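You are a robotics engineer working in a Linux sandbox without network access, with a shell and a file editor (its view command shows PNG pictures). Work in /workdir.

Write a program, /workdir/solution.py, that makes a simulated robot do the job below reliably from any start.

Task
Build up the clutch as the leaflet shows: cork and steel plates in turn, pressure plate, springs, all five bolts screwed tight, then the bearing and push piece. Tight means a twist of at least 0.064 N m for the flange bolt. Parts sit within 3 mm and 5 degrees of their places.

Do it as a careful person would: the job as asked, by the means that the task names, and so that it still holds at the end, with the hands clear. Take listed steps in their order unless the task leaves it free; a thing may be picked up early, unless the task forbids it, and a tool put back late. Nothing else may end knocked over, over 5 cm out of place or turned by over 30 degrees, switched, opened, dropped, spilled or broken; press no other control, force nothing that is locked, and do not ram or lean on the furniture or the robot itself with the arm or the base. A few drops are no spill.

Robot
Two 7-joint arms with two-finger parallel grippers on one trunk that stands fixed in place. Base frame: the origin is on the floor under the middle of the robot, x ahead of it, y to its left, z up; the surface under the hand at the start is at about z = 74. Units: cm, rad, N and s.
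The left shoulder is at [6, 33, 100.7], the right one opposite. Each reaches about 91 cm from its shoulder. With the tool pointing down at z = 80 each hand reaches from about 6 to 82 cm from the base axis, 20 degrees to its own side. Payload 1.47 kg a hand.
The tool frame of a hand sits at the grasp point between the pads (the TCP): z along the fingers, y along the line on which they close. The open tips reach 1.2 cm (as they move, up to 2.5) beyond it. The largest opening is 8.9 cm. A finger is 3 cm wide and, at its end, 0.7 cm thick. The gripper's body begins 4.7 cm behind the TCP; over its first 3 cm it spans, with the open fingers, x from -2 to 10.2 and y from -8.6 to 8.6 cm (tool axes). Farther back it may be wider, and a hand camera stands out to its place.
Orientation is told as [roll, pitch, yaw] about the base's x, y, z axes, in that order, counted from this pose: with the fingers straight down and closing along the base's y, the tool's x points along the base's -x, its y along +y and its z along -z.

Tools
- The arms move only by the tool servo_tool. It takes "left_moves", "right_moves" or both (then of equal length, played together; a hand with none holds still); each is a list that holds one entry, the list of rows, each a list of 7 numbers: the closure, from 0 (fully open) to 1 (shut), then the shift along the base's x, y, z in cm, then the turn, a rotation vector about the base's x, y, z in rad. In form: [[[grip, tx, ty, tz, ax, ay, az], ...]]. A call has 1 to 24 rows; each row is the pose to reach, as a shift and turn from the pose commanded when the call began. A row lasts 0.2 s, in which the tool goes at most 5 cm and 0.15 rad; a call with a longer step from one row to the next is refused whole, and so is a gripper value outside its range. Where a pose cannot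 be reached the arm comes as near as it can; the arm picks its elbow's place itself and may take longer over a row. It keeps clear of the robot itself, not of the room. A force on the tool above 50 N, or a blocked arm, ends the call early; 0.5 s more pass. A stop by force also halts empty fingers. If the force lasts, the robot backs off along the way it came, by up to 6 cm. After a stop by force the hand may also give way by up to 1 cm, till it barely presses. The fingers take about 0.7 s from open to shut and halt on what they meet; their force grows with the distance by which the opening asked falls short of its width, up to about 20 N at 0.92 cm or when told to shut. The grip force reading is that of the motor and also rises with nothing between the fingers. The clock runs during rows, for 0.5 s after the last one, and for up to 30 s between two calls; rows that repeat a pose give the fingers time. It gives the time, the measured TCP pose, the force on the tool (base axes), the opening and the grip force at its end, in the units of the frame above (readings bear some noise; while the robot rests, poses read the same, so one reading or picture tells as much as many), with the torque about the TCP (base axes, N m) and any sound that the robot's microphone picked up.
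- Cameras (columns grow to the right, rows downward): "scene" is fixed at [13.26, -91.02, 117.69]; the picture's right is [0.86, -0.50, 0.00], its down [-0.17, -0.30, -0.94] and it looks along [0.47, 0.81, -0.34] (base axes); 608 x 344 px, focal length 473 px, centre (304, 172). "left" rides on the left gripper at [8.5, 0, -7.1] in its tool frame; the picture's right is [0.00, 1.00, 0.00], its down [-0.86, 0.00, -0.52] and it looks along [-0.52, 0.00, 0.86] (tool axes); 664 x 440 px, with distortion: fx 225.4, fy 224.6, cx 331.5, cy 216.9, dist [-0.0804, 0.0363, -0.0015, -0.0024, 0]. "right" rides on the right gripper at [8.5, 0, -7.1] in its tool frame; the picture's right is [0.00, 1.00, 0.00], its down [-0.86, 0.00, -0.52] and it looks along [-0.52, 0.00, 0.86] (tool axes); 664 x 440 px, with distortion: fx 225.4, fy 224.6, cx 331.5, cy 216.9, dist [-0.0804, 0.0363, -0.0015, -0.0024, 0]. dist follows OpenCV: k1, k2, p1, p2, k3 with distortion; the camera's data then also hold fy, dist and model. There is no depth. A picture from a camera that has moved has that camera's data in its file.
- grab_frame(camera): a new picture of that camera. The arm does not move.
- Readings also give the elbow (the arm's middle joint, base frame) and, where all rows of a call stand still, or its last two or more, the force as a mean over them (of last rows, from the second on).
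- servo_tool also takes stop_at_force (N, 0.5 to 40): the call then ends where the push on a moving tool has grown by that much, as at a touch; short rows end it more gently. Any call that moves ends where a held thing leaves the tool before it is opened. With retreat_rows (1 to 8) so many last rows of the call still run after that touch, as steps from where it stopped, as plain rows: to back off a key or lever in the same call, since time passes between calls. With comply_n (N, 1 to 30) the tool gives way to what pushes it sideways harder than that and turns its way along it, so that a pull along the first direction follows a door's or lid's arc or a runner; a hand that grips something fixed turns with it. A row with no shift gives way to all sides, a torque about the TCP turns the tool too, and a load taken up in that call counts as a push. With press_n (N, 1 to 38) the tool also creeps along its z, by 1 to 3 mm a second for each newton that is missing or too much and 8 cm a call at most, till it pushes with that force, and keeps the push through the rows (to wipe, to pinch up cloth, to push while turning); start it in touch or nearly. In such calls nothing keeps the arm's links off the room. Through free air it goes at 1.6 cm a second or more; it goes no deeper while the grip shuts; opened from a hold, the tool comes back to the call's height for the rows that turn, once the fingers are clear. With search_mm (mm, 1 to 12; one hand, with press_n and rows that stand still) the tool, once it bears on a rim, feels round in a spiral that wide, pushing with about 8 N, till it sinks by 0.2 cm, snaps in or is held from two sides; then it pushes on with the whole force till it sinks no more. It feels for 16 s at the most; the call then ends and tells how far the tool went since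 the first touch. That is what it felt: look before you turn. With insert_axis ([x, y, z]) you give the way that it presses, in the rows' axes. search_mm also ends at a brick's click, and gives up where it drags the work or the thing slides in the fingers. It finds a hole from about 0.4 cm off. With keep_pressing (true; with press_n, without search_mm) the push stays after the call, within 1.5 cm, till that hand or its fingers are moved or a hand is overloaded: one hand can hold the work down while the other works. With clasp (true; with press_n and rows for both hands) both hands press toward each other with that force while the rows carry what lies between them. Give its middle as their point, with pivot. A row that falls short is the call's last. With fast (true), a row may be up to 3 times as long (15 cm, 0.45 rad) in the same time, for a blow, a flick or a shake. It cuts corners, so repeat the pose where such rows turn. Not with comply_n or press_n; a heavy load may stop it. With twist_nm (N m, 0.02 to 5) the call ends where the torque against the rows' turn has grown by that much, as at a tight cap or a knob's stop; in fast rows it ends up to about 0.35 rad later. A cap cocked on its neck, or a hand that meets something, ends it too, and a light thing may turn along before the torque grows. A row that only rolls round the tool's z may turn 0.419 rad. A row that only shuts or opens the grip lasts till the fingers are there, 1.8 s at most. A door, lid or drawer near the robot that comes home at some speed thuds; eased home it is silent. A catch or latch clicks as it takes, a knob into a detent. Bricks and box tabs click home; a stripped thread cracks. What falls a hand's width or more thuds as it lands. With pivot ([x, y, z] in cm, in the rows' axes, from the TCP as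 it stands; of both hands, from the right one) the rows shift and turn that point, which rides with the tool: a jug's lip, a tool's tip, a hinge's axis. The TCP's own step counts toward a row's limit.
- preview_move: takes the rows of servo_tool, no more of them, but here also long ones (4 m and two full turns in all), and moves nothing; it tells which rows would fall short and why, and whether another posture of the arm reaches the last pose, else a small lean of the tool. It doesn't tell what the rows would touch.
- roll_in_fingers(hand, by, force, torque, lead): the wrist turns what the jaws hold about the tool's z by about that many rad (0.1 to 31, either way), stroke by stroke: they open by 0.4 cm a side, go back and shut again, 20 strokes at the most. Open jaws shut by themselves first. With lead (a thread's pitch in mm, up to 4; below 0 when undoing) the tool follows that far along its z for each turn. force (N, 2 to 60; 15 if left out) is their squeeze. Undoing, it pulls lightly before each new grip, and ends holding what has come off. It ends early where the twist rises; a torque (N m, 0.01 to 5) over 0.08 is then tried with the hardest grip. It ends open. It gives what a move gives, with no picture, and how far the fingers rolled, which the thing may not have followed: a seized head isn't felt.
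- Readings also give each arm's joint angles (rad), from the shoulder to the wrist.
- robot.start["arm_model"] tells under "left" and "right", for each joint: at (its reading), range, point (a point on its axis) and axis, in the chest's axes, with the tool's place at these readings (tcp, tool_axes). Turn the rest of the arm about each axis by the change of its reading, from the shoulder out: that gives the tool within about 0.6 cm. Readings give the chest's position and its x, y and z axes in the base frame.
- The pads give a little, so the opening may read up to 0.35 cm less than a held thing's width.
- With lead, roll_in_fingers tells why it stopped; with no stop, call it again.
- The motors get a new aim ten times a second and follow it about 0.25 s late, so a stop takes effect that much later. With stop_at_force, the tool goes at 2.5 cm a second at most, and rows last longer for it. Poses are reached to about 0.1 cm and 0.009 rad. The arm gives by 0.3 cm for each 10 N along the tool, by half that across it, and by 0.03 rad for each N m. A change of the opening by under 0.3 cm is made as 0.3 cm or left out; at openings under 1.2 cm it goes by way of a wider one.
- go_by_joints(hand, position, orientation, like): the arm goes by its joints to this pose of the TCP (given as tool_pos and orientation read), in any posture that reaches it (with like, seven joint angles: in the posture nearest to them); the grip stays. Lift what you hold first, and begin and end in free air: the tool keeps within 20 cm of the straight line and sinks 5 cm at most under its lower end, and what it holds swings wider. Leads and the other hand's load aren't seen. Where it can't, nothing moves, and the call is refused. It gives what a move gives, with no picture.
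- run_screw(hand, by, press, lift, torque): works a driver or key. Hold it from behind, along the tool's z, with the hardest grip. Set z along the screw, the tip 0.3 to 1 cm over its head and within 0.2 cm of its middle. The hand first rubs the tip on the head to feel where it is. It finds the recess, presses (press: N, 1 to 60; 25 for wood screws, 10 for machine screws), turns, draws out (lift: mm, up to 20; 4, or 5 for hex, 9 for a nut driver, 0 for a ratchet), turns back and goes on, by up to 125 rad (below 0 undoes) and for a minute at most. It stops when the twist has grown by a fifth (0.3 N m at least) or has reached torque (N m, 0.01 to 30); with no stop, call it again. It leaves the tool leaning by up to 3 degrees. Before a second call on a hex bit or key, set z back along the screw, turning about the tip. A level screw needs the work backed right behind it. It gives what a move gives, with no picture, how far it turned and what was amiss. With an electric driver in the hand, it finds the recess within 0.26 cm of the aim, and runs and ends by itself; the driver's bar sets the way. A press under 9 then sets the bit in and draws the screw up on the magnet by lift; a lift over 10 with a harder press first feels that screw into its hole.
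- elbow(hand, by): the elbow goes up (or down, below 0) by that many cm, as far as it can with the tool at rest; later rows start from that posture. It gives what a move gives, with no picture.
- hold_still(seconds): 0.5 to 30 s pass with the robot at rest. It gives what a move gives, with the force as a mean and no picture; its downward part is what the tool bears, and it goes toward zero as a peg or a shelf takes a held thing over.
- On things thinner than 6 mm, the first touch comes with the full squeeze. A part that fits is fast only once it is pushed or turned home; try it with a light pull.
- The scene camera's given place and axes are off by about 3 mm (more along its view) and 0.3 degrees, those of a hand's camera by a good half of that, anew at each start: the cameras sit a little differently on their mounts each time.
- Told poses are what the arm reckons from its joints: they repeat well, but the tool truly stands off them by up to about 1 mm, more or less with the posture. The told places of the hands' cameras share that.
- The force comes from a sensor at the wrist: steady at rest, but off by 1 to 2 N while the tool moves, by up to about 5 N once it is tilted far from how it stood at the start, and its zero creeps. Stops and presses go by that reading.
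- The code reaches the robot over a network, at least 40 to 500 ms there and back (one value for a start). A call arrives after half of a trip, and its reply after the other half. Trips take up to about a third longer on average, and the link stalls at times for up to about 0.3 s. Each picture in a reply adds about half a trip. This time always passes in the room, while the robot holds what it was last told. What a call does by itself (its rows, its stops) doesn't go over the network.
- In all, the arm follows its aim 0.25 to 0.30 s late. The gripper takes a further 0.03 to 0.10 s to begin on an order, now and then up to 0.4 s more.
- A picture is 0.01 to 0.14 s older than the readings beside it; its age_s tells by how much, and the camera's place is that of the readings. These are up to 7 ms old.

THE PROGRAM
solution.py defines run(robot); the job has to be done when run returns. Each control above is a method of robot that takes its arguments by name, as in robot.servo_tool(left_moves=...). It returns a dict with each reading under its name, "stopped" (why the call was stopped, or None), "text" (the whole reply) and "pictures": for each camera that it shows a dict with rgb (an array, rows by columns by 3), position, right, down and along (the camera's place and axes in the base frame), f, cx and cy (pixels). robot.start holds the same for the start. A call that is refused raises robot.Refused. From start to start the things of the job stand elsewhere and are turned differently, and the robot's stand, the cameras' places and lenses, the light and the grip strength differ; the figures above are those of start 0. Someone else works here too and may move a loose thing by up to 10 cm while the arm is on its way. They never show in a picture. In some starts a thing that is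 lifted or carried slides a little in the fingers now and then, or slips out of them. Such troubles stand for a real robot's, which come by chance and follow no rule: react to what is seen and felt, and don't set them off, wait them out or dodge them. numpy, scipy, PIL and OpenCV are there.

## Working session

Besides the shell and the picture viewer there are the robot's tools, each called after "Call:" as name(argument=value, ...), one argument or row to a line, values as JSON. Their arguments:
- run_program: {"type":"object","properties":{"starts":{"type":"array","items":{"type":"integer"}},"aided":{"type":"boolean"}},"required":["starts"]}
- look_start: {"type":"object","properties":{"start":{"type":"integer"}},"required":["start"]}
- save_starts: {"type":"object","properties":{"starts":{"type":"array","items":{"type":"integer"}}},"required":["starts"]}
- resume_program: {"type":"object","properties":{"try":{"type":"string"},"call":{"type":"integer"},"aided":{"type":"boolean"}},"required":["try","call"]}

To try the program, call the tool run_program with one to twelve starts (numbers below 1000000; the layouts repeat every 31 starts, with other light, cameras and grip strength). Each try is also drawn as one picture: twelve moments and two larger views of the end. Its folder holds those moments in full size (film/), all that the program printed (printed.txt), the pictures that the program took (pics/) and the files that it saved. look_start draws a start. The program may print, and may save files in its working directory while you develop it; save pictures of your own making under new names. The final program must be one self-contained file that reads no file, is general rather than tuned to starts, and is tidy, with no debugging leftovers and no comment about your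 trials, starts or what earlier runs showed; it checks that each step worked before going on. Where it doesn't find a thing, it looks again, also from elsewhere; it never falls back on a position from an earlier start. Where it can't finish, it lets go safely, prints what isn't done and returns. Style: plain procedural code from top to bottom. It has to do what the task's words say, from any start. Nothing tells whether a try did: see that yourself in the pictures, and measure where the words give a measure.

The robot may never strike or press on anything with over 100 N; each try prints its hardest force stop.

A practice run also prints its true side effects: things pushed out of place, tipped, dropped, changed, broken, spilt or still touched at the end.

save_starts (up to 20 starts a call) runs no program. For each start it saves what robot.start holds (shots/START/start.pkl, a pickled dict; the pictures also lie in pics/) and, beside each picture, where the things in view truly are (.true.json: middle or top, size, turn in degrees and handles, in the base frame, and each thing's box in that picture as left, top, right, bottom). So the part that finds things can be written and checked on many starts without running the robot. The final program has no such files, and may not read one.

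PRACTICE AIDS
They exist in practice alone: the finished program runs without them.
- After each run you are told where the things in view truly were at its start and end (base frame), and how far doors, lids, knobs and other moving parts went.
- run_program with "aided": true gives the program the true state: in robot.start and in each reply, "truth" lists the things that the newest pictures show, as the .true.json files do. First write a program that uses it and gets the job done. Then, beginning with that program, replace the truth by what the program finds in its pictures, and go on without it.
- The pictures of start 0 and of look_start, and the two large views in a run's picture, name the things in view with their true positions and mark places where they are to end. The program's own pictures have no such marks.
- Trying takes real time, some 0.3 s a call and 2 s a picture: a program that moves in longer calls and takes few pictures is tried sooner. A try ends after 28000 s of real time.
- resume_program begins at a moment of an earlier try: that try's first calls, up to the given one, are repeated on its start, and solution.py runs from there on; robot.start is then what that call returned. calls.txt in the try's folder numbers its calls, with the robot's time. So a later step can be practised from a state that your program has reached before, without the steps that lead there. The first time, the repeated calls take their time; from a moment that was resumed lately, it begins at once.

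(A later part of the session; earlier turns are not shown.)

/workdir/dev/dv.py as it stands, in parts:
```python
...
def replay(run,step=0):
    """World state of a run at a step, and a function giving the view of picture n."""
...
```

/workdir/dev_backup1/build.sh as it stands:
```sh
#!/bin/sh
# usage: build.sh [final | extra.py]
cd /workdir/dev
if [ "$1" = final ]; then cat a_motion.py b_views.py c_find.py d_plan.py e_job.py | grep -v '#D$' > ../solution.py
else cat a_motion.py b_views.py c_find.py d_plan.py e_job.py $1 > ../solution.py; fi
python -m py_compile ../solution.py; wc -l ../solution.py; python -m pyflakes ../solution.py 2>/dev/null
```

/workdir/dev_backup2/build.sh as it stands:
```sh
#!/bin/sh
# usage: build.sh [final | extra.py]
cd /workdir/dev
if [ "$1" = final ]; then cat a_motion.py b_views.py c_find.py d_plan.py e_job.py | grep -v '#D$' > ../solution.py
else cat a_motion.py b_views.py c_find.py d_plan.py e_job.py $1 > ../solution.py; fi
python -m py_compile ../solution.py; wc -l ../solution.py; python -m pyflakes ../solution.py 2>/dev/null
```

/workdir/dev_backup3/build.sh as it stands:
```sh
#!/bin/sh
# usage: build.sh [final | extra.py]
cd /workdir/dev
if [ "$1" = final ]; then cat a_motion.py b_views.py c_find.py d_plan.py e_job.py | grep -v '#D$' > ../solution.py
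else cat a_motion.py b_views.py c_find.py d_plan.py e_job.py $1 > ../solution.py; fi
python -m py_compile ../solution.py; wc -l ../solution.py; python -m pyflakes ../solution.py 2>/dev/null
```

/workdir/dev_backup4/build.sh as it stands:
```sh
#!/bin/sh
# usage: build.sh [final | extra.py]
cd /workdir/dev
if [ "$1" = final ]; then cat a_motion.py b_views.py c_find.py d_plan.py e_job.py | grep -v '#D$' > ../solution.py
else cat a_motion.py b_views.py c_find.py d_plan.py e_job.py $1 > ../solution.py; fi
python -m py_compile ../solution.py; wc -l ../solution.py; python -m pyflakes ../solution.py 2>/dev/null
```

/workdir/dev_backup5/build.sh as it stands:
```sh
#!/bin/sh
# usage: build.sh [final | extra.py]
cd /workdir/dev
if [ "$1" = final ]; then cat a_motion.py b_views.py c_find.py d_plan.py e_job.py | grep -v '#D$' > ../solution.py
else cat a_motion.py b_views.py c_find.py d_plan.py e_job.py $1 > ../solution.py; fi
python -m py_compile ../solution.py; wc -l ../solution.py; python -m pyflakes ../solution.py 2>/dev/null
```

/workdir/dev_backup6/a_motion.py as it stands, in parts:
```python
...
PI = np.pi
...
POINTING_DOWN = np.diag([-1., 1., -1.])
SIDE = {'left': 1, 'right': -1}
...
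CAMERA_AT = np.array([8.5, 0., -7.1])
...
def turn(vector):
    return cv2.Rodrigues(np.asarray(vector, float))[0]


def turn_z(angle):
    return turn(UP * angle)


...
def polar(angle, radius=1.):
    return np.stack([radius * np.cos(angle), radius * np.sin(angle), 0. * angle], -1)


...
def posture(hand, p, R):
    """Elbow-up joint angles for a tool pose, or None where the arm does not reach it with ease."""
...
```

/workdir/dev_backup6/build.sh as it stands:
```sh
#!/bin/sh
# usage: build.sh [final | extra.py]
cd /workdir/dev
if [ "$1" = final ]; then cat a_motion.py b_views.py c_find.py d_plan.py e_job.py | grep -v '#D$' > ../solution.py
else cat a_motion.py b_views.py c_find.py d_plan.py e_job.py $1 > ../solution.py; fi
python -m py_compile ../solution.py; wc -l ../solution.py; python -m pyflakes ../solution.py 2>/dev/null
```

```bash
cd /workdir/dev; export OMP_NUM_THREADS=1; cat t53.py; echo ----; cat t54.py; echo ----; cat dv.py; time python t53.py 2>&1 | tail -40
```

```text
from dv import *
view=replay('023_start36',19)
for a,b in ((137,138),(151,152),(179,180),(221,222),(324,325)):
    V=[view(a),view(b)]; world.parts=[]
    c=np.array([82,1,75.4])
    for s,p in blobs(V,'metal',obstacles(),points_round(c),12):
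        if norm(level(p-c))<2:
            print(a,s,p,'ground',world.ground[cell_of(p)])
            q=fit_small(V,thing('push piece',p),obstacles())
            for r in world.results: print('    ',round(r[0],1),r[1],r[2],round(r[3],2))
print(np.round(world.ground[cell_of(np.array([[x,1,0] for x in np.arange(80,85,.25)]))],1))
----
from dv import *
I=[]
for run,a,b in (('023_start43',129,140),('023_start36',153,164)):
    view=replay(run,17); V=[view(n) for n in range(a,b+1)]
    P=np.dstack([*np.mgrid[10:104:.25,-80:80:.25],np.full((376,640),74.)])
    im=np.dstack([bench_map(V,[v.rgb[...,k].copy() for v in V],[v.free for v in V],P)[0] for k in range(3)])
    cnt=bench_map(V,[v.free for v in V],[v.free for v in V],P)[1]
    im=np.uint8(np.clip(im*255*1.5,0,255)); c=np.uint8(np.dstack([(cnt==0)*255+(cnt==1)*255,np.minimum(cnt,6)*40+(cnt==1)*150,np.minimum(cnt,6)*40]))
    for x in (20,30,40,90): im[int((x-10)*4),::4]=255; c[int((x-10)*4),::4]=255
    I+=[im[::-1,::-1].copy(),c[::-1,::-1].copy()]; print(world.basket.centre)
save('a',grid(I,2))
----
from d1 import *
import time,os
for f in ('a_motion','b_views','c_find','d_plan','e_job'):
    try: exec(open(f'/workdir/dev/{f}.py').read())
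    except FileNotFoundError: pass
np.set_printoptions(precision=2,suppress=True,linewidth=200)
def log(*a): print(*[np.round(x,2) if isinstance(x,(float,np.ndarray)) else x for x in a])
def setup(s,names=None):
    run=glob.glob(f'/workdir/runs/01[45]_start{s}')[0]
    st=load(s); world.start=st; world.arms=st['arm_model']; world.chest=np.array(st['chest position']); world.readings=dict(st)
    world.correction={h:np.zeros(6) for h in SIDE}; world.offset={h:np.zeros(3) for h in SIDE}; world.mat_colour={h:[-.32,-.12,80] for h in SIDE}
    world.mat=False; world.racks=[]; world.parts=[]; world.tried_at=[]; world.count=0; world.truth=None; world.to_fit=['cork','steel']*3+['cork','plate']+['spring']*5+['bolt']*5+['bearing','push piece']
    V=[]
    for m in dataset(run.split('/')[-1]):
        if names and not any(m['name'].startswith(n) for n in names): continue
        v=make_view(m['hand'],m['pic'],m['pose'],m['gap']); v.name=m['name']; V.append(v)
    return V,pickle.load(open(run+'/truth.pkl','rb'))['truth']
def colours(v):
    c={'mat':(0,70,0),'grey':(255,255,255),'blue':(0,80,255),'wood':(170,120,20),'red':(255,0,0)}
    return (sum(v.share[k][...,None]/255.*np.array(c[k]) for k in c)*(.4+.6*v.free[...,None])).astype(np.uint8)
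def crop(v,img,c,half=2.6,size=160):
    uv=project(v,np.array(c,float)); r=half*225/norm(np.array(c)-v.origin)*1.15
    M=np.array([[size/2/r,0,size/2-uv[0]*size/2/r],[0,size/2/r,size/2-uv[1]*size/2/r]])
    return cv2.warpAffine(img,M,(size,size),flags=cv2.INTER_CUBIC)
NAMES={'cork friction plate':'cork','steel clutch plate':'steel','pressure plate':'plate','clutch spring':'spring','flange bolt':'bolt','release bearing':'bearing','push piece':'push piece'}
STARTS=(5,9,10,12,13,15,18,19,20,22,27,30)
def prepared(s,names=('survey','cal')):
    world.fitted=[]
    global log
    V,T=setup(s,names); _l=log; log=lambda *a:None
    world.basket=find_basket([v for v in V if v.name=='survey'])
    for h in SIDE: calibrate(h,[v for v in V if v.name=='cal' and v.hand==h])
    for v in V: aim(v,world.correction[v.hand])
    log=_l
    for t in T: t['kind']=NAMES.get(t['name'])
    return V,T
def quiet():
    global log,search_plate
    search_plate=lambda:[]
    log=lambda *a:None
import zlib
def replay(run,step=0):
    """World state of a run at a step, and a function giving the view of picture n."""
    folder=glob.glob(f'/workdir/runs/{run}')[0]
    vars(world).update(pickle.loads(zlib.decompress(open(f'{folder}/state_{step}.pkl','rb').read())))
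    meta=pickle.load(open(folder+'/meta.pkl','rb')); world.metas=meta
    for k,v in list(vars(world).items()):
        if isinstance(v,np.ndarray) and v.shape==(304,592): setattr(world,k,np.pad(v,((20,0),(0,0)),mode='edge'))
    world.tried_at=[t if isinstance(t,tuple) else ('?',t) for t in getattr(world,'tried_at',[])]
    for k,v in dict(mat=False,boards=[],tried_at=[],count=0,truth=None,readings={},to_fit=(['cork','steel']*3+['cork','plate']+['spring']*5+['bolt']*5+['bearing','push piece'])[step:]).items(): vars(world).setdefault(k,v)
    fs=sorted([f for f in glob.glob(folder+'/pics/*.png') if not f.split('/')[-1].startswith('000')],key=lambda f:int(f.split('/')[-1].split('_')[0]))[-len(meta):]
    def view(n):
        m=meta[n-1]; pic=dict(m['pic'],rgb=cv2.imread(fs[n-1])[...,::-1].copy())
        v=make_view(m['hand'],pic,m['pose'],m['gap']); v.meta=m; v.n=n
        v.truth=[dict(t,kind=NAMES.get(t['name'])) for t in m['truth'] or []]
        return v
    return view
     41.6 [81.63  1.35 76.52] [ 0.51 -0.41 -0.75] 0.75
     21.7 [81.99  1.04 75.41] [ 0.   -0.01  1.  ] 0.78
     40.8 [82.3   0.87 76.18] [-0.85  0.52  0.  ] 0.73
     34.4 [81.96  0.99 76.55] [ 0.02  0.04 -1.  ] 0.75
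137 0.4199787706851959 [83.25  1.75 74.7 ] ground 75.4
     38.5 [81.73  0.85 76.67] [ 0.44  0.21 -0.88] 0.75
     22.3 [82.    1.03 75.43] [ 0.   -0.01  1.  ] 0.75
     49.8 [82.47  1.09 76.02] [-1.    0.05  0.01] 0.69
     37.6 [81.96  0.98 76.55] [ 0.02  0.05 -1.  ] 0.73
151 0.9271686168670654 [81.75  1.25 76.1 ] ground 75.4
     36.5 [81.76  1.19 76.67] [ 0.11 -0.12 -0.99] 0.74
     16.7 [81.85  1.1  75.47] [0.01 0.   1.  ] 0.76
     45.5 [82.35  1.05 76.13] [-1.    0.09  0.  ] 0.66
     29.4 [81.83  1.13 76.62] [ 0.02 -0.01 -1.  ] 0.71
151 0.4122275740623474 [83.25  2.5  74.7 ] ground 75.4
     60.8 [82.01  1.27 75.69] [-0.41 -0.42  0.81] 0.69
     240.3 [83.28  2.49 74.18] [-0.03 -0.    1.  ] 0.33
     80.5 [82.39  1.68 75.94] [-0.73 -0.68  0.  ] 0.59
     241.3 [83.19  2.53 75.15] [ 0.02  0.   -1.  ] 0.32
179 0.9422230812072754 [82.   1.  76.1] ground 75.4
     29.8 [81.88  1.09 76.71] [-0.01 -0.02 -1.  ] 0.75
     20.4 [81.87  1.07 75.51] [ 0.01 -0.    1.  ] 0.76
     49.8 [82.33  1.04 76.17] [-1.    0.02  0.01] 0.65
     21.5 [81.87  1.08 76.71] [-0. -0. -1.] 0.75
179 0.42101878538131715 [83.25  2.   75.4 ] ground 75.4
     44.8 [81.94  1.26 75.86] [-0.17 -0.4   0.9 ] 0.72
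     24.8 [81.88  1.08 75.48] [ 0.01 -0.    1.  ] 0.76
     60.3 [82.34  1.19 76.16] [-0.97 -0.25  0.03] 0.66
     26.9 [81.9   1.09 76.67] [-0.01  0.   -1.  ] 0.76
221 0.9346695037841797 [81.75  1.   76.1 ] ground 75.4
     20.5 [81.95  1.25 76.71] [-0.04 -0.24 -0.97] 0.77
     10.3 [81.93  1.09 75.52] [ 0.01 -0.    1.  ] 0.79
     49.8 [82.31  0.78 76.16] [-0.8   0.6  -0.01] 0.66
     22.2 [81.94  1.13 76.64] [-0.   -0.03 -1.  ] 0.74
324 0.9860021563529968 [81.75  1.   76.1 ] ground 75.4
     10.9 [81.93  1.29 76.7 ] [-0.02 -0.27 -0.96] 0.78
     7.1 [81.92  1.07 75.45] [0.01 0.   1.  ] 0.78
     44.7 [82.27  0.71 76.06] [-0.75  0.66  0.01] 0.64
     18.4 [81.93  1.12 76.58] [-0.   -0.04 -1.  ] 0.73
[75.4 75.4 75.4 75.4 75.4 75.4 75.4 75.4 75.4 75.4 75.4 75.4 75.4 75.4 74.  74.  74.  74.  74.  74. ]
real	0m1.774s
user	0m1.674s
sys	0m0.090s
```

```bash
cd /workdir/dev; export OMP_NUM_THREADS=1; cat > t55.py <<'EOF'
from dv import *
view=replay('023_start36',0)
for mx,my in ((56.5,-20),(56.5,0),(56.5,15),(61.5,-20),(61.5,15),(60,0)):
  for surveys in (0,1,2,3,4):
    middle=np.array([mx,my,74]); shift = 3.5 * polar(2.4 * surveys) * (surveys > 0); out=[]
    for hand in SIDE:
        for x, y, facing in ((-24, 36, -1.5), (-14, 40, 0), (-2, 40, 0), (9, 40, 0), (9, 13, 0), (-2, 13, 0), (-14, 13, 0), (-24, 14, -1.5)):
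            for k,(yaw, inward) in enumerate(product((0, .6, -.6, 1.2), (0, .25))):
                R = turn_z(PI + (facing + yaw) * SIDE[hand]) @ turn([0, .547 + .2 * (x > 0), 0]) @ POINTING_DOWN
                p = np.array([middle[0] + x * (1 - inward), middle[1] * .6 + y * SIDE[hand], 103]) + shift - R @ CAMERA_AT
                q=posture(hand, p, R)
                if q is not None:
                    out.append(str(k)+('' if x>-20 or surveys else ' %s q%s'%(p.round(0),q.round(1)))); break
            else: out.append('X')
    print(mx,my,surveys,' | '.join(out))
EOF
python t55.py
```

```text
56.5 -20 0 0 [32. 28. 93.] q[-0.2 -0.7 -0.   2.8  0.6  1.2 -2. ] | 2 | 0 | 0 | 0 | 0 | 0 | 0 [32.  6. 93.] q[ 0.7 -0.5 -0.   2.7  0.7  0.6 -1.4] | 0 [ 32. -52.  93.] q[-0.9 -0.1 -0.   2.3  0.4  1.4 -2.5] | 0 | 0 | 0 | 0 | 0 | 2 | 0 [ 32. -30.  93.] q[-0.3 -0.6 -0.   2.8  0.6  1.2 -2.1]
56.5 -20 1 0 | 3 | 0 | 0 | 0 | 0 | 0 | 0 | 0 | 1 | 0 | 0 | 0 | 0 | 2 | 1
56.5 -20 2 0 | 2 | 0 | 0 | 0 | 0 | 0 | 0 | 0 | 0 | 0 | 0 | 0 | 0 | 2 | 0
56.5 -20 3 0 | 2 | 0 | 0 | 0 | 0 | 0 | 0 | 0 | 0 | 0 | 0 | 0 | 0 | 1 | 0
56.5 -20 4 1 | 3 | 0 | 0 | 0 | 0 | 0 | 0 | 0 | 0 | 0 | 0 | 0 | 0 | 2 | 0
56.5 0 0 0 [32. 40. 93.] q[-0.6 -0.4 -0.   2.6  0.5  1.3 -2.3] | 3 | 0 | 0 | 0 | 0 | 0 | 0 [32. 18. 93.] q[ 0.2 -0.7 -0.   2.8  0.7  0.9 -1.7] | 0 [ 32. -40.  93.] q[-0.6 -0.4 -0.   2.6  0.5  1.3 -2.3] | 3 | 0 | 0 | 0 | 0 | 0 | 0 [ 32. -18.  93.] q[ 0.2 -0.7 -0.   2.8  0.7  0.9 -1.7]
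56.5 0 1 0 | 4 | 0 | 0 | 0 | 0 | 1 | 1 | 0 | 5 | 0 | 0 | 0 | 0 | 0 | 1
56.5 0 2 0 | 3 | 0 | 0 | 0 | 0 | 0 | 0 | 0 | 3 | 0 | 0 | 0 | 0 | 0 | 0
56.5 0 3 0 | 1 | 0 | 0 | 0 | 0 | 0 | 0 | 0 | 3 | 0 | 0 | 0 | 0 | 0 | 0
56.5 0 4 0 | 5 | 0 | 0 | 0 | 0 | 0 | 1 | 0 | 4 | 0 | 0 | 0 | 0 | 1 | 1
56.5 15 0 0 [32. 49. 93.] q[-0.8 -0.2 -0.   2.4  0.4  1.4 -2.5] | 1 | 0 | 0 | 0 | 0 | 2 | 0 [32. 27. 93.] q[-0.2 -0.7 -0.   2.8  0.6  1.1 -2. ] | 0 [ 32. -31.  93.] q[-0.3 -0.6 -0.   2.8  0.6  1.2 -2.1] | 2 | 0 | 0 | 0 | 0 | 0 | 0 [32. -9. 93.] q[ 0.6 -0.5 -0.   2.8  0.7  0.7 -1.5]
56.5 15 1 0 | 1 | 0 | 0 | 0 | 0 | 2 | 0 | 1 | 3 | 0 | 0 | 0 | 0 | 0 | 0
56.5 15 2 0 | 1 | 0 | 0 | 0 | 0 | 1 | 0 | 0 | 3 | 0 | 0 | 0 | 0 | 0 | 0
56.5 15 3 0 | 0 | 0 | 0 | 0 | 0 | 1 | 0 | 0 | 2 | 0 | 0 | 0 | 0 | 0 | 0
56.5 15 4 0 | 4 | 0 | 0 | 0 | 0 | 2 | 1 | 0 | 6 | 0 | 0 | 0 | 0 | 0 | 1
61.5 -20 0 0 [37. 28. 93.] q[-0.2 -0.5 -0.   2.7  0.6  1.1 -2. ] | 1 | 0 | 0 | 0 | 0 | 0 | 0 [37.  6. 93.] q[ 0.6 -0.3 -0.   2.6  0.8  0.6 -1.5] | 0 [ 37. -52.  93.] q[-0.8 -0.  -0.   2.2  0.4  1.4 -2.5] | 0 | 0 | 0 | 0 | 0 | 1 | 0 [ 37. -30.  93.] q[-0.2 -0.4 -0.   2.6  0.6  1.1 -2.1]
61.5 -20 1 0 | 2 | 0 | 0 | 0 | 0 | 0 | 0 | 0 | 0 | 0 | 0 | 0 | 0 | 1 | 0
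61.5 -20 2 0 | 0 | 0 | 0 | 0 | 0 | 0 | 0 | 0 | 0 | 0 | 0 | 0 | 0 | 1 | 0
61.5 -20 3 0 | 0 | 0 | 0 | 0 | 0 | 0 | 0 | 0 | 0 | 0 | 0 | 0 | 0 | 0 | 0
61.5 -20 4 0 | 2 | 0 | 0 | 0 | 0 | 0 | 0 | 0 | 0 | 0 | 0 | 0 | 0 | 2 | 0
61.5 15 0 0 [37. 49. 93.] q[-0.7 -0.1 -0.   2.3  0.4  1.3 -2.4] | 0 | 0 | 0 | 0 | 0 | 0 | 0 [37. 27. 93.] q[-0.1 -0.5 -0.   2.7  0.6  1.1 -2. ] | 0 [ 37. -31.  93.] q[-0.3 -0.4 -0.   2.6  0.6  1.1 -2.1] | 1 | 0 | 0 | 0 | 0 | 0 | 0 [37. -9. 93.] q[ 0.5 -0.4 -0.   2.6  0.8  0.7 -1.6]
61.5 15 1 0 | 0 | 0 | 0 | 0 | 0 | 1 | 0 | 0 | 2 | 0 | 0 | 0 | 0 | 0 | 0
61.5 15 2 0 | 0 | 0 | 0 | 0 | 0 | 0 | 0 | 0 | 1 | 0 | 0 | 0 | 0 | 0 | 0
61.5 15 3 0 | 0 | 0 | 0 | 0 | 0 | 0 | 0 | 0 | 0 | 0 | 0 | 0 | 0 | 0 | 0
61.5 15 4 0 | 0 | 0 | 0 | 0 | 0 | 1 | 0 | 0 | 2 | 0 | 0 | 0 | 0 | 0 | 0
60 0 0 0 [36. 40. 93.] q[-0.6 -0.3 -0.   2.5  0.5  1.3 -2.3] | 1 | 0 | 0 | 0 | 0 | 0 | 0 [36. 18. 93.] q[ 0.2 -0.5 -0.   2.7  0.7  0.9 -1.7] | 0 [ 36. -40.  93.] q[-0.6 -0.3 -0.   2.5  0.5  1.3 -2.3] | 1 | 0 | 0 | 0 | 0 | 0 | 0 [ 36. -18.  93.] q[ 0.2 -0.5 -0.   2.7  0.7  0.9 -1.7]
60 0 1 0 | 3 | 0 | 0 | 0 | 0 | 0 | 0 | 0 | 3 | 0 | 0 | 0 | 0 | 0 | 0
60 0 2 0 | 1 | 0 | 0 | 0 | 0 | 0 | 0 | 0 | 1 | 0 | 0 | 0 | 0 | 0 | 0
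60 0 3 0 | 0 | 0 | 0 | 0 | 0 | 0 | 0 | 0 | 1 | 0 | 0 | 0 | 0 | 0 | 0
60 0 4 0 | 3 | 0 | 0 | 0 | 0 | 0 | 0 | 0 | 3 | 0 | 0 | 0 | 0 | 0 | 0
```

```bash
cd /workdir/dev; ./build.sh
```

```text
1952 ../solution.py
```

Call:
run_program(
  starts=[67,74,65,66],
  aided=true,
)

```text
start 67: the program ran to its end; ended at 1696 s after 737 calls; force stops 0; side effects: none; picture: runs/024_start67/film.png
truly, at the start (base frame, cm): cork friction plate middle [51.3, 25.7, 75.5], turned -88.0 degrees; steel clutch plate middle [53.8, -13.0, 75.5], turned -80.0 degrees; cork friction plate middle [50.8, 41.7, 75.5], turned -62.0 degrees; steel clutch plate middle [53.6, -29.0, 75.5], turned -58.0 degrees; cork friction plate middle [67.2, 26.2, 75.5], turned -35.0 degrees; steel clutch plate middle [82.0, -31.9, 75.5], turned -42.0 degrees; cork friction plate middle [66.8, 42.2, 75.5], turned -10.0 degrees; pressure plate middle [73.3, -14.6, 75.6], turned -85.0 degrees; clutch spring middle [58.9, 13.1, 76.4], turned -64.0 degrees; clutch spring middle [52.1, 33.3, 76.1], turned 130.0 degrees; clutch spring middle [59.0, 38.7, 75.6], turned 174.0 degrees; clutch spring middle [50.9, 25.7, 75.2], turned 40.0 degrees; clutch spring middle [50.2, -3.0, 74.7], turned -83.0 degrees; release bearing middle [76.1, 34.7, 74.5], turned -153.0 degrees; push piece middle [82.0, 1.0, 75.4], turned -90.0 degrees; flange bolt middle [49.3, 11.8, 74.9], turned 7.0 degrees
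truly, at the end (base frame, cm): cork friction plate middle [61.5, 5.0, 78.6], turned 180.0 degrees; cork friction plate middle [61.5, 5.0, 79.5], turned -45.0 degrees; cork friction plate middle [61.5, 5.0, 79.1], turned -90.0 degrees; cork friction plate middle [61.5, 5.0, 78.1], turned 0.0 degrees; pressure plate middle [61.5, 5.0, 80.7], turned -90.0 degrees; clutch spring middle [64.4, 5.0, 80.9], turned -136.0 degrees; clutch spring middle [59.2, 6.6, 80.9], turned 83.0 degrees; clutch spring middle [62.4, 7.7, 80.9], turned 130.0 degrees; clutch spring middle [62.4, 2.3, 80.9], turned 43.0 degrees; clutch spring middle [59.2, 3.3, 80.9], turned 134.0 degrees; release bearing middle [61.6, 5.0, 82.3], turned 164.0 degrees; push piece middle [61.6, 5.0, 82.8], turned -110.0 degrees; flange bolt middle [62.4, 2.3, 82.7], turned -111.0 degrees; flange bolt middle [62.4, 7.7, 82.7], turned 125.0 degrees; flange bolt middle [64.4, 5.0, 82.7], turned 146.0 degrees; flange bolt middle [59.2, 6.7, 82.7], turned 150.0 degrees
The clutch is built up.

start 74: the program ran to its end; ended at 1795 s after 778 calls; force stops 0; side effects: none; picture: runs/024_start74/film.png
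truly, at the start (base frame, cm): cork friction plate middle [55.5, 4.0, 75.5], turned -90.0 degrees; steel clutch plate middle [55.5, -34.0, 75.5], turned -79.0 degrees; cork friction plate middle [55.5, 20.0, 75.5], turned -64.0 degrees; steel clutch plate middle [55.5, -50.0, 75.5], turned -57.0 degrees; cork friction plate middle [71.5, 4.0, 75.5], turned -38.0 degrees; steel clutch plate middle [72.3, -53.0, 75.5], turned -36.0 degrees; cork friction plate middle [71.5, 20.0, 75.5], turned -12.0 degrees; pressure plate middle [71.5, -34.0, 75.6], turned -73.0 degrees; clutch spring middle [51.3, 13.5, 75.6], turned -24.0 degrees; clutch spring middle [47.2, -16.0, 75.6], turned -139.0 degrees; clutch spring middle [60.7, 14.4, 75.6], turned -103.0 degrees; clutch spring middle [50.2, -1.6, 75.6], turned -97.0 degrees; clutch spring middle [65.2, 8.3, 75.6], turned 155.0 degrees; release bearing middle [66.9, -7.5, 75.3], turned -149.0 degrees; push piece middle [77.0, -19.0, 75.4], turned -90.0 degrees; flange bolt middle [33.1, -7.0, 74.9], turned -145.0 degrees
truly, at the end (base frame, cm): cork friction plate middle [56.5, -15.0, 78.1], turned -90.0 degrees; cork friction plate middle [56.5, -15.0, 78.6], turned -45.0 degrees; cork friction plate middle [56.5, -15.0, 79.5], turned -90.0 degrees; cork friction plate middle [56.5, -15.0, 79.1], turned 0.0 degrees; pressure plate middle [56.5, -15.0, 80.7], turned -18.0 degrees; clutch spring middle [57.4, -17.7, 80.9], turned 0.0 degrees; clutch spring middle [59.3, -15.1, 80.9], turned 55.0 degrees; clutch spring middle [54.2, -16.7, 80.9], turned -125.0 degrees; clutch spring middle [57.4, -12.3, 80.9], turned -96.0 degrees; clutch spring middle [54.2, -13.4, 80.9], turned 88.0 degrees; push piece middle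 [56.5, -15.0, 82.8], turned -97.0 degrees; flange bolt middle [57.4, -17.7, 82.7], turned 89.0 degrees; flange bolt middle [54.2, -13.3, 82.7], turned 111.0 degrees; flange bolt middle [54.2, -16.7, 82.7], turned -68.0 degrees; flange bolt middle [57.4, -12.3, 82.7], turned 121.0 degrees; ribbed board middle [55.5, -42.0, 74.7], turned -90.0 degrees
The clutch is built up.

start 65: the program ran to its end; ended at 2243 s after 883 calls; force stops 0; side effects: none; picture: runs/024_start65/film.png
truly, at the start (base frame, cm): cork friction plate middle [48.7, 9.9, 75.5], turned -97.0 degrees; steel clutch plate middle [55.5, -29.4, 75.5], turned -83.0 degrees; cork friction plate middle [50.7, 25.8, 75.5], turned -71.0 degrees; steel clutch plate middle [54.4, -45.3, 75.5], turned -61.0 degrees; cork friction plate middle [71.6, 9.0, 75.5], turned -39.0 degrees; steel clutch plate middle [72.0, -45.1, 75.5], turned -31.0 degrees; cork friction plate middle [71.5, 25.0, 75.5], turned -12.0 degrees; pressure plate middle [71.5, -29.0, 75.6], turned -73.0 degrees; clutch spring middle [40.8, 8.1, 75.6], turned 160.0 degrees; clutch spring middle [63.7, 8.8, 74.9], turned -96.0 degrees; clutch spring middle [46.6, -19.3, 75.6], turned 135.0 degrees; clutch spring middle [72.5, 9.4, 75.7], turned 112.0 degrees; clutch spring middle [81.8, 14.3, 75.6], turned 62.0 degrees; release bearing middle [62.0, 21.1, 74.5], turned 173.0 degrees; push piece middle [77.0, -14.0, 75.4], turned -90.0 degrees; flange bolt middle [69.0, -2.0, 75.5], turned -90.0 degrees
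truly, at the end (base frame, cm): cork friction plate middle [56.5, -10.0, 79.1], turned -90.0 degrees; cork friction plate middle [56.5, -10.1, 79.5], turned 180.0 degrees; cork friction plate middle [56.5, -10.0, 78.1], turned -90.0 degrees; pressure plate middle [56.5, -10.0, 80.7], turned -19.0 degrees; clutch spring middle [54.2, -11.6, 80.9], turned 120.0 degrees; clutch spring middle [59.4, -10.0, 80.9], turned 136.0 degrees; clutch spring middle [57.4, -12.7, 80.9], turned -143.0 degrees; clutch spring middle [54.2, -8.3, 80.9], turned 48.0 degrees; release bearing middle [56.5, -10.0, 82.3], turned 161.0 degrees; push piece middle [56.5, -10.0, 82.8], turned -52.0 degrees; flange bolt middle [54.2, -11.7, 82.7], turned 90.0 degrees; flange bolt middle [57.4, -7.3, 82.7], turned 114.0 degrees; flange bolt middle [59.3, -10.0, 82.7], turned 129.0 degrees; flange bolt middle [54.2, -8.3, 82.7], turned 142.0 degrees; flange bolt middle [57.4, -12.7, 82.7], turned -65.0 degrees; ribbed board middle [54.9, -37.3, 74.7], turned -94.0 degrees
Setback: the cork slipped out
Setback: the cork slipped out
The clutch is built up.

start 66: the program ran to its end; ended at 1877 s after 792 calls; force stops 0; side effects: none; picture: runs/024_start66/film.png
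truly, at the start (base frame, cm): cork friction plate middle [47.7, 21.1, 75.5], turned -86.0 degrees; steel clutch plate middle [50.9, -19.8, 75.5], turned -99.0 degrees; cork friction plate middle [46.5, 37.0, 75.5], turned -60.0 degrees; steel clutch plate middle [45.5, -34.8, 75.5], turned -77.0 degrees; cork friction plate middle [71.5, 19.0, 75.5], turned -38.0 degrees; steel clutch plate middle [76.3, -34.7, 75.5], turned -20.0 degrees; cork friction plate middle [71.5, 35.0, 75.5], turned -12.0 degrees; pressure plate middle [67.5, -20.1, 75.6], turned -90.0 degrees; clutch spring middle [80.1, 28.5, 75.6], turned -20.0 degrees; clutch spring middle [65.9, -4.2, 75.6], turned 180.0 degrees; clutch spring middle [58.9, -7.8, 76.4], turned -175.0 degrees; clutch spring middle [78.0, -8.2, 77.0], turned 123.0 degrees; clutch spring middle [50.9, -36.8, 77.2], turned 116.0 degrees; release bearing middle [52.2, -8.2, 75.3], turned 168.0 degrees; push piece middle [77.0, -4.0, 75.4], turned -90.0 degrees; flange bolt middle [42.7, 3.7, 74.9], turned 63.0 degrees
truly, at the end (base frame, cm): cork friction plate middle [56.5, -0.1, 78.6], turned -45.0 degrees; cork friction plate middle [56.5, 0.0, 79.1], turned -45.0 degrees; cork friction plate middle [56.5, 0.0, 79.5], turned 45.0 degrees; pressure plate middle [56.5, 0.0, 80.7], turned -90.0 degrees; clutch spring middle [57.4, -2.7, 80.9], turned 107.0 degrees; clutch spring middle [57.4, 2.7, 80.9], turned -36.0 degrees; clutch spring middle [59.4, 0.0, 80.9], turned 171.0 degrees; release bearing middle [56.5, -0.1, 82.3], turned 172.0 degrees; flange bolt middle [57.4, 2.7, 82.7], turned 112.0 degrees; flange bolt middle [59.3, 0.0, 82.7], turned 115.0 degrees; flange bolt middle [54.2, 1.7, 82.7], turned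 -129.0 degrees; flange bolt middle [57.4, -2.7, 82.7], turned 112.0 degrees; ribbed board middle [47.1, 29.1, 74.7], turned -86.0 degrees; ribbed board middle [48.2, -27.3, 74.7], turned -110.0 degrees; cush rubber middle [62.4, 70.6, 80.2], turned -90.0 degrees; sprocket carrier middle [61.0, 75.0, 82.2], turned -90.0 degrees
The clutch is built up.
```

View /workdir/runs/024_start66/film.png

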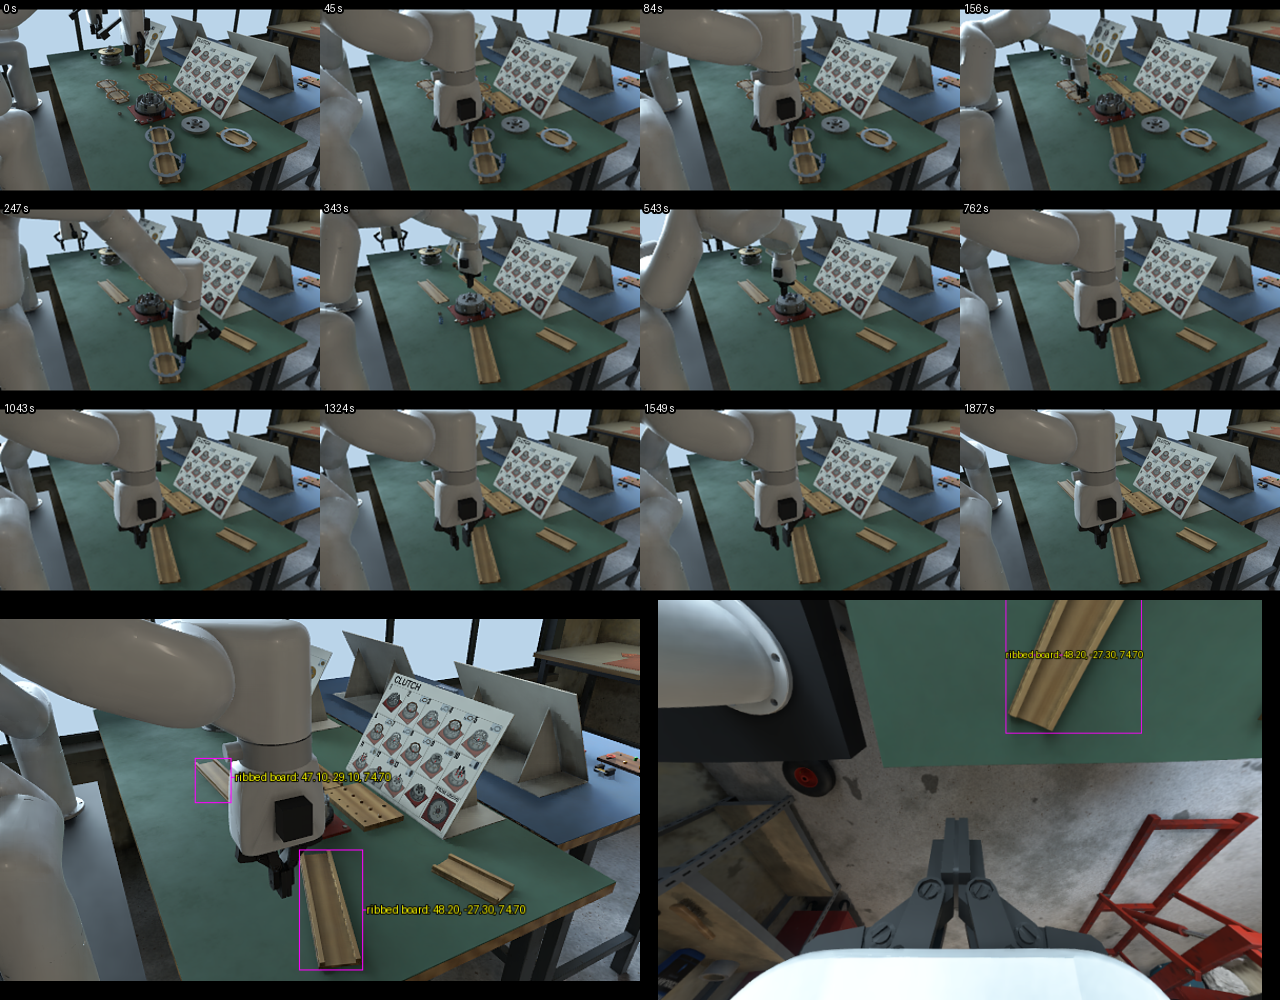

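```bash
cd /workdir/runs; for r in 024_*; do echo "## $r"; grep -E "SETBACK|CRASH|SURVEY|not found|fell short|REFUSED|contorted|drag|HEARD|stopped: [^t]" $r/log.txt | cut -c1-260 | head -30; tail -4 $r/log.txt | cut -c1-200; done
```

```text
## 024_start65
21    contorted right [1.43, 0.25, -1.18, 2.28, 0.02, 0.04, 0.32] [0.18, 0.2, -0.01, 2.17, -1.28, 0.11, 1.4]
43    contorted left [-0.64, -0.91, 0.85, 2.77, 0.47, 0.65, 0.41] [0.15, -0.54, 0.0, 2.81, -0.72, 0.57, 1.31]
53    contorted left [1.62, 0.59, -1.21, 2.07, 0.54, 0.22, 0.18] [0.44, 0.3, -0.01, 2.01, -1.17, 0.31, 1.48]
72    contorted right [0.56, -0.91, -0.67, 2.46, -0.52, 1.47, -1.38] [-0.38, -0.64, 0.0, 2.6, -0.0, 1.18, -1.92]
90    contorted left [0.63, -0.94, -0.71, 2.45, -0.56, 1.5, -1.34] [-0.39, -0.64, -0.0, 2.59, 0.0, 1.18, -1.93]
100 SURVEY pic 20 ste[54, -45] ste[72, -45] pla[72, -29] ste[56, -29] cor[72, 25] cor[49, 10] cor[51, 26] cor[72, 9] spr[47, -19] spr[41, 8] spr[64, 9] spr[82, 14] spr[72, 9] bea[62, 21] bol[64, -20] bol[69, -2] bol[69, -6] bol[69, -10] bol[69, -14] pus[77, -1
117    contorted right [0.56, -0.89, -0.67, 2.45, -0.51, 1.47, -1.4] [-0.39, -0.63, -0.0, 2.59, 0.0, 1.18, -1.93]
128    stopped: stopped in row 10 (right hand): the force on the tool changed by as much as was asked; the commanded
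136    stopped: stopped in row 5 (right hand): the held thing left the tool; the commanded pose is now the measured 
136 SETBACK the cork slipped out
152    contorted right [1.68, 0.3, -1.37, 2.32, 0.12, 0.06, 0.31] [0.23, 0.16, -0.01, 2.21, -1.32, 0.16, 1.49]
164    contorted right [0.97, -0.95, -0.76, 2.61, -0.12, 1.05, -1.07] [0.06, -0.54, -0.0, 2.74, 0.67, 0.98, -1.84]
172    contorted left [0.4, -1.03, -0.82, 2.69, -0.14, 1.32, -1.56] [-0.57, -0.61, -0.0, 2.74, 0.49, 1.33, -2.27]
183    contorted left [-0.28, 0.0, 0.28, 2.42, 0.45, -0.03, -0.45] [-0.45, 0.13, 0.24, 2.39, -0.86, -0.16, 0.67]
196 SURVEY pic 38 ste[54, -45] pla[72, -29] ste[72, -45] ste[56, -29] cor[72, 25] cor[51, 26] cor[72, 9] spr[47, -19] spr[64, 9] spr[41, 8] spr[82, 14] spr[72, 9] bea[62, 21] bol[63, -20] pus[77, -14] bol[69, -2] bol[69, -14] bol[69, -10] bol[69, -6] MISSING [
270    stopped: stopped in row 8 (right hand): the force on the tool changed by as much as was asked; the commanded 
283    contorted left [0.53, -0.88, -0.66, 2.45, -0.49, 1.46, -1.42] [-0.39, -0.63, -0.0, 2.59, 0.0, 1.19, -1.93]
342    stopped: stopped in row 7 (right hand): the force on the tool changed by as much as was asked; the commanded 
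368    stopped: stopped in row 6 (left hand): the held thing left the tool; the commanded pose is now the measured o
368 SETBACK the cork slipped out
377    contorted left [-0.38, -0.9, 0.72, 2.8, 0.23, 0.71, 0.69] [0.31, -0.61, 0.0, 2.84, -0.7, 0.69, 1.42]
402    contorted right [0.12, -0.4, -0.86, 2.34, 0.15, 1.39, -2.2] [-0.82, -0.2, -0.0, 2.39, 0.39, 1.36, -2.5]
417    contorted right [1.31, 0.23, -1.1, 2.28, 0.21, 0.04, 0.1] [0.1, 0.21, -0.01, 2.17, -1.26, 0.06, 1.33]
428 SURVEY pic 75 ste[72, -45] pla[72, -29] cor[52, 20] cor[52, 5] spr[41, 8] spr[64, 9] spr[47, -19] spr[82, 14] spr[73, 9] bea[62, 21] bol[63, -20] pus[77, -14] bol[69, -6] bol[69, -2] bol[69, -10] bol[69, -14] MISSING []
445    contorted left [0.68, -0.97, -0.73, 2.44, -0.58, 1.54, -1.31] [-0.39, -0.63, 0.0, 2.59, -0.0, 1.18, -1.93]
506    stopped: stopped in row 8 (right hand): the force on the tool changed by as much as was asked; the commanded 
587    stopped: stopped in row 20 (right hand): the force on the tool changed by as much as was asked; the commanded
594    contorted right [0.42, -0.67, -0.94, 2.45, -0.01, 1.29, -1.86] [-0.66, -0.3, -0.0, 2.5, 0.46, 1.3, -2.37]
609    contorted right [1.31, 0.38, -1.02, 2.14, 0.26, 0.1, 0.18] [0.23, 0.29, -0.01, 2.05, -1.18, 0.16, 1.34]
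624    contorted left [0.6, -0.92, -0.69, 2.45, -0.54, 1.5, -1.36] [-0.38, -0.63, -0.0, 2.59, 0.0, 1.18, -1.93]
2221  seat right [56.53, -10.2, 86.61] entry 87.07 lean 0.10 q7 1.8
2228   feel [-0.04, -0.02] depth 0.47 [-1.1, 0.0, -0.7]
2238    stopped: stopped in row 11 (right hand): the force on the tool changed by as much as was asked; the commanded
2238   top push piece [0.02, 0.03, -0.07]
## 024_start66
13    contorted right [-0.65, -0.8, 0.66, 2.8, 0.35, 0.55, 0.3] [-0.08, -0.56, 0.0, 2.85, -0.63, 0.44, 1.04]
21    contorted right [1.52, 0.39, -1.17, 2.19, 0.2, 0.11, 0.31] [0.31, 0.24, -0.01, 2.1, -1.23, 0.22, 1.44]
30    contorted right [1.05, -1.08, -0.69, 2.7, -0.19, 1.04, -0.87] [0.22, -0.7, -0.0, 2.85, 0.67, 0.93, -1.68]
40    contorted left [-0.65, -0.8, 0.67, 2.8, 0.35, 0.56, 0.31] [-0.07, -0.56, 0.0, 2.84, -0.64, 0.45, 1.05]
50    contorted left [1.51, 0.39, -1.16, 2.18, 0.19, 0.11, 0.32] [0.31, 0.25, -0.01, 2.09, -1.23, 0.21, 1.44]
78    contorted left [0.67, -0.96, -0.73, 2.44, -0.58, 1.53, -1.31] [-0.39, -0.63, 0.0, 2.59, -0.0, 1.19, -1.92]
88 SURVEY pic 20 pla[67, -20] ste[76, -35] ste[45, -35] ste[51, -20] cor[72, 19] cor[72, 35] cor[48, 21] cor[47, 37] spr[66, -4] spr[59, -8] spr[51, -37] spr[78, -8] spr[80, 28] bea[52, -8] bol[62, -10] bol[43, 4] pus[77, -4] bol[69, 4] bol[47, -6] bol[69, 0] 
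122    stopped: stopped in row 8 (left hand): the force on the tool changed by as much as was asked; the commanded p
147    stopped: stopped in row 8 (right hand): the force on the tool changed by as much as was asked; the commanded 
222    stopped: stopped in row 8 (left hand): the force on the tool changed by as much as was asked; the commanded p
232    contorted right [0.52, -0.87, -0.65, 2.45, -0.49, 1.46, -1.42] [-0.39, -0.63, -0.0, 2.59, 0.0, 1.19, -1.93]
260    stopped: stopped in row 9 (right hand): the force on the tool changed by as much as was asked; the commanded 
348    stopped: stopped in row 21 (right hand): the force on the tool changed by as much as was asked; the commanded
361    contorted right [1.71, 0.46, -1.3, 2.22, 0.37, 0.13, 0.26] [0.38, 0.21, -0.01, 2.13, -1.27, 0.27, 1.54]
372    contorted right [1.13, -0.89, -0.74, 2.61, -0.13, 0.94, -0.93] [0.28, -0.5, -0.0, 2.73, 0.71, 0.85, -1.68]
380    contorted left [0.38, -0.95, -0.94, 2.57, -0.18, 1.38, -1.7] [-0.74, -0.46, -0.0, 2.63, 0.43, 1.35, -2.41]
392    contorted left [1.61, 0.23, -1.33, 2.3, -0.38, 0.08, 0.74] [0.26, 0.17, -0.01, 2.2, -1.31, 0.18, 1.5]
400 SURVEY pic 70 spr[66, -4] spr[41, -3] spr[59, -8] spr[80, 28] spr[78, -8] bea[52, -8] bol[62, -10] bol[69, 4] bol[43, 4] pus[77, -4] bol[47, -5] bol[69, 0] MISSING []
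453    stopped: stopped in row 12 (right hand): the force on the tool changed by as much as was asked; the commanded
498    stopped: stopped in row 12 (right hand): the force on the tool changed by as much as was asked; the commanded
543    stopped: stopped in row 12 (right hand): the force on the tool changed by as much as was asked; the commanded
587    stopped: stopped in row 12 (right hand): the force on the tool changed by as much as was asked; the commanded
593    contorted left [0.56, -0.9, -0.67, 2.45, -0.51, 1.48, -1.4] [-0.39, -0.63, -0.0, 2.59, 0.0, 1.19, -1.93]
639    stopped: stopped in row 12 (left hand): the force on the tool changed by as much as was asked; the commanded 
675    stopped: stopped in row 7 (left hand): the force on the tool changed by as much as was asked; the commanded p
682    stopped: stopped in row 8 (left hand): the force on the tool changed by as much as was asked; the commanded p
688    stopped: stopped in row 9 (left hand): the force on the tool changed by as much as was asked; the commanded p
770    stopped: stopped in row 10 (left hand): the force on the tool changed by as much as was asked; the commanded 
852    stopped: stopped in row 12 (left hand): the force on the tool changed by as much as was asked; the commanded 
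886    stopped: stopped in row 7 (left hand): the force on the tool changed by as much as was asked; the commanded p
1860  seat right [57.09, -0.1, 86.12] entry 86.98 lean 0.20 q7 0.6
1866   feel [0.02, -0.04] depth 0.93 [0.0, 0.4, -0.2]
1873    stopped: stopped in row 12 (right hand): the force on the tool changed by as much as was asked; the commanded
1873   top push piece [0.04, -0.04, -0.06]
## 024_start67
15    contorted left [1.12, 0.38, -0.87, 2.07, 0.12, 0.11, 0.29] [0.23, 0.34, -0.01, 1.99, -1.12, 0.17, 1.28]
33    contorted right [-0.37, 0.2, 0.3, 2.19, -0.0, 0.01, -0.09] [0.01, 0.29, 0.04, 2.13, 0.88, -0.05, -0.85]
67 SURVEY pic 20 ste[82, -32] pla[73, -14] ste[54, -29] ste[54, -13] cor[67, 26] cor[51, 26] cor[67, 42] cor[51, 42] spr[52, 33] spr[59, 13] spr[59, 39] spr[50, -3] spr[51, 26] bea[76, 35] bol[49, 12] bol[74, 9] bol[74, 5] pus[82, 1] bol[74, 1] bol[74, -3] MIS
97    stopped: stopped in row 8 (left hand): the force on the tool changed by as much as was asked; the commanded p
100    contorted left [1.12, 0.62, -0.94, 1.6, 0.53, 1.19, 0.38] [0.4, 0.48, -0.0, 1.69, -0.01, 0.97, 0.71]
120    stopped: stopped in row 8 (left hand): the force on the tool changed by as much as was asked; the commanded p
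142    stopped: stopped in row 8 (left hand): the force on the tool changed by as much as was asked; the commanded p
150    contorted right [0.8, -1.06, -0.78, 2.42, -0.66, 1.61, -1.21] [-0.39, -0.62, -0.0, 2.58, 0.0, 1.19, -1.92]
197    stopped: stopped in row 8 (left hand): the force on the tool changed by as much as was asked; the commanded p
252    stopped: stopped in row 8 (left hand): the force on the tool changed by as much as was asked; the commanded p
289    stopped: stopped in row 20 (right hand): the force on the tool changed by as much as was asked; the commanded
305    contorted right [1.44, 0.55, -1.06, 1.99, 0.38, 0.21, 0.27] [0.41, 0.37, -0.01, 1.93, -1.11, 0.29, 1.39]
319    contorted left [0.39, -0.58, -0.97, 2.4, 0.03, 1.32, -1.95] [-0.71, -0.24, -0.0, 2.44, 0.44, 1.32, -2.4]
330    contorted left [1.26, 0.35, -1.0, 2.16, 0.32, 0.08, 0.09] [0.18, 0.28, -0.02, 2.08, -1.2, 0.12, 1.33]
338 SURVEY pic 67 spr[59, 13] spr[50, -3] spr[59, 39] spr[52, 33] spr[51, 26] bea[76, 35] bol[49, 12] pus[82, 1] bol[74, 9] bol[74, 5] bol[74, -3] bol[74, 1] MISSING []
349    contorted left [0.89, -0.96, -0.82, 2.72, -0.16, 0.99, -1.16] [-0.01, -0.59, -0.0, 2.77, 0.65, 1.03, -1.88]
360    contorted left [-0.66, 0.53, 1.34, 2.42, 1.15, -0.62, 1.35] [0.38, 0.33, -0.0, 2.58, 0.02, -0.51, 2.6]
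393    stopped: stopped in row 12 (left hand): the force on the tool changed by as much as was asked; the commanded 
432    stopped: stopped in row 12 (left hand): the force on the tool changed by as much as was asked; the commanded 
472    stopped: stopped in row 11 (left hand): the force on the tool changed by as much as was asked; the commanded 
516    stopped: stopped in row 12 (left hand): the force on the tool changed by as much as was asked; the commanded 
544    stopped: stopped in row 9 (left hand): the force on the tool changed by as much as was asked; the commanded p
591    stopped: stopped in row 12 (left hand): the force on the tool changed by as much as was asked; the commanded 
628    stopped: stopped in row 7 (left hand): the force on the tool changed by as much as was asked; the commanded p
634    stopped: stopped in row 7 (left hand): the force on the tool changed by as much as was asked; the commanded p
641    stopped: stopped in row 9 (left hand): the force on the tool changed by as much as was asked; the commanded p
715    stopped: stopped in row 11 (left hand): the force on the tool changed by as much as was asked; the commanded 
795    stopped: stopped in row 12 (left hand): the force on the tool changed by as much as was asked; the commanded 
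828    stopped: stopped in row 7 (left hand): the force on the tool changed by as much as was asked; the commanded p
840    stopped: stopped in row 9 (left hand): the force on the tool changed by as much as was asked; the commanded p
1676  seat left [61.21, 5.63, 85.9] entry 87.1 lean 0.50 q7 1.8
1682   feel [0.06, -0.02] depth 1.26 [-0.4, -0.4, -1.0]
1691    stopped: stopped in row 11 (left hand): the force on the tool changed by as much as was asked; the commanded 
1691   top push piece [0.02, -0.0, -0.07]
## 024_start74
16    contorted right [1.38, 0.23, -1.16, 2.3, 0.16, 0.02, 0.14] [0.1, 0.19, -0.01, 2.19, -1.3, 0.06, 1.36]
34    contorted left [-0.63, -0.91, 0.92, 2.72, 0.46, 0.69, 0.49] [0.26, -0.5, 0.0, 2.77, -0.74, 0.63, 1.43]
40    contorted left [-0.03, 0.07, 0.02, 2.35, -0.35, -0.02, 0.34] [0.31, 0.17, -0.2, 2.37, 0.39, -0.14, -0.28]
64    contorted right [1.3, 0.31, -1.11, 1.71, 0.29, 1.3, -0.21] [0.34, 0.25, -0.0, 1.93, -0.0, 0.96, -0.0]
70    contorted left [0.54, -0.88, -0.67, 2.45, -0.5, 1.46, -1.41] [-0.39, -0.63, 0.0, 2.59, -0.0, 1.18, -1.92]
70    REFUSED go_by_joints left [57.6, -15.3, 100.96]
73    fell short left [57.6, -15.3, 89.63] [56.26, -12.44, 100.95] [0.78, 1.03, -0.15, 0.36, 0.07, 1.75, -2.56]
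88 SURVEY pic 20 ste[56, -50] ste[56, -34] ste[72, -53] pla[72, -34] cor[72, 20] cor[56, 4] cor[56, 20] cor[72, 4] spr[51, 13] spr[61, 14] spr[50, -2] spr[47, -16] spr[65, 8] bea[67, -8] bol[33, -7] bol[52, -25] pus[77, -19] bol[54, -5] bol[69, -23] bol[69, -1
113    stopped: stopped in row 10 (right hand): the force on the tool changed by as much as was asked; the commanded
124    stopped: stopped in row 8 (right hand): the force on the tool changed by as much as was asked; the commanded 
146    stopped: stopped in row 8 (right hand): the force on the tool changed by as much as was asked; the commanded 
171    stopped: stopped in row 8 (left hand): the force on the tool changed by as much as was asked; the commanded p
314    stopped: stopped in row 21 (right hand): the force on the tool changed by as much as was asked; the commanded
319    contorted right [0.37, -0.84, -1.01, 2.46, -0.17, 1.42, -1.83] [-0.83, -0.34, -0.0, 2.52, 0.39, 1.38, -2.49]
329    contorted right [1.58, 0.15, -1.39, 2.34, -0.5, 0.05, 0.74] [0.16, 0.14, -0.01, 2.24, -1.33, 0.12, 1.45]
352    contorted left [1.75, 0.64, -1.3, 2.1, 0.65, 0.25, 0.12] [0.47, 0.26, -0.01, 2.06, -1.19, 0.33, 1.52]
360 SURVEY pic 67 spr[50, -2] spr[51, 13] spr[47, -16] spr[61, 14] spr[65, 8] bea[67, -8] bol[33, -7] bol[54, -5] bol[52, -25] bol[69, -23] bol[69, -19] pus[77, -19] MISSING []
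383    contorted right [1.5, 0.02, -1.09, 2.29, 0.03, 0.84, 1.03] [0.41, 0.12, -0.0, 2.34, -0.0, 0.67, 1.05]
421    stopped: stopped in row 12 (right hand): the force on the tool changed by as much as was asked; the commanded
427    contorted left [0.55, -0.89, -0.67, 2.46, -0.51, 1.47, -1.4] [-0.39, -0.63, -0.0, 2.59, 0.0, 1.18, -1.93]
455    stopped: stopped in row 21 (left hand): the force on the tool changed by as much as was asked; the commanded 
464    stopped: stopped in row 5 (left hand): it sank and bears again, or is held from two sides; the commanded pose
471    stopped: stopped in row 12 (left hand): the force on the tool changed by as much as was asked; the commanded 
516    stopped: stopped in row 11 (left hand): the force on the tool changed by as much as was asked; the commanded 
554    stopped: stopped in row 12 (left hand): the force on the tool changed by as much as was asked; the commanded 
593    stopped: stopped in row 12 (right hand): the force on the tool changed by as much as was asked; the commanded
624    stopped: stopped in row 7 (right hand): the force on the tool changed by as much as was asked; the commanded 
629    stopped: stopped in row 7 (right hand): the force on the tool changed by as much as was asked; the commanded 
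635    stopped: stopped in row 9 (right hand): the force on the tool changed by as much as was asked; the commanded 
710    stopped: stopped in row 11 (right hand): the force on the tool changed by as much as was asked; the commanded
1780  seat right [56.31, -15.03, 86.61] entry 86.95 lean 0.10 q7 -2.4
1783   feel [0.03, 0.01] depth 0.44 [0.2, -0.5, -0.7]
1792    stopped: stopped in row 11 (right hand): the force on the tool changed by as much as was asked; the commanded
1792   top push piece [-0.02, 0.0, -0.08]
```

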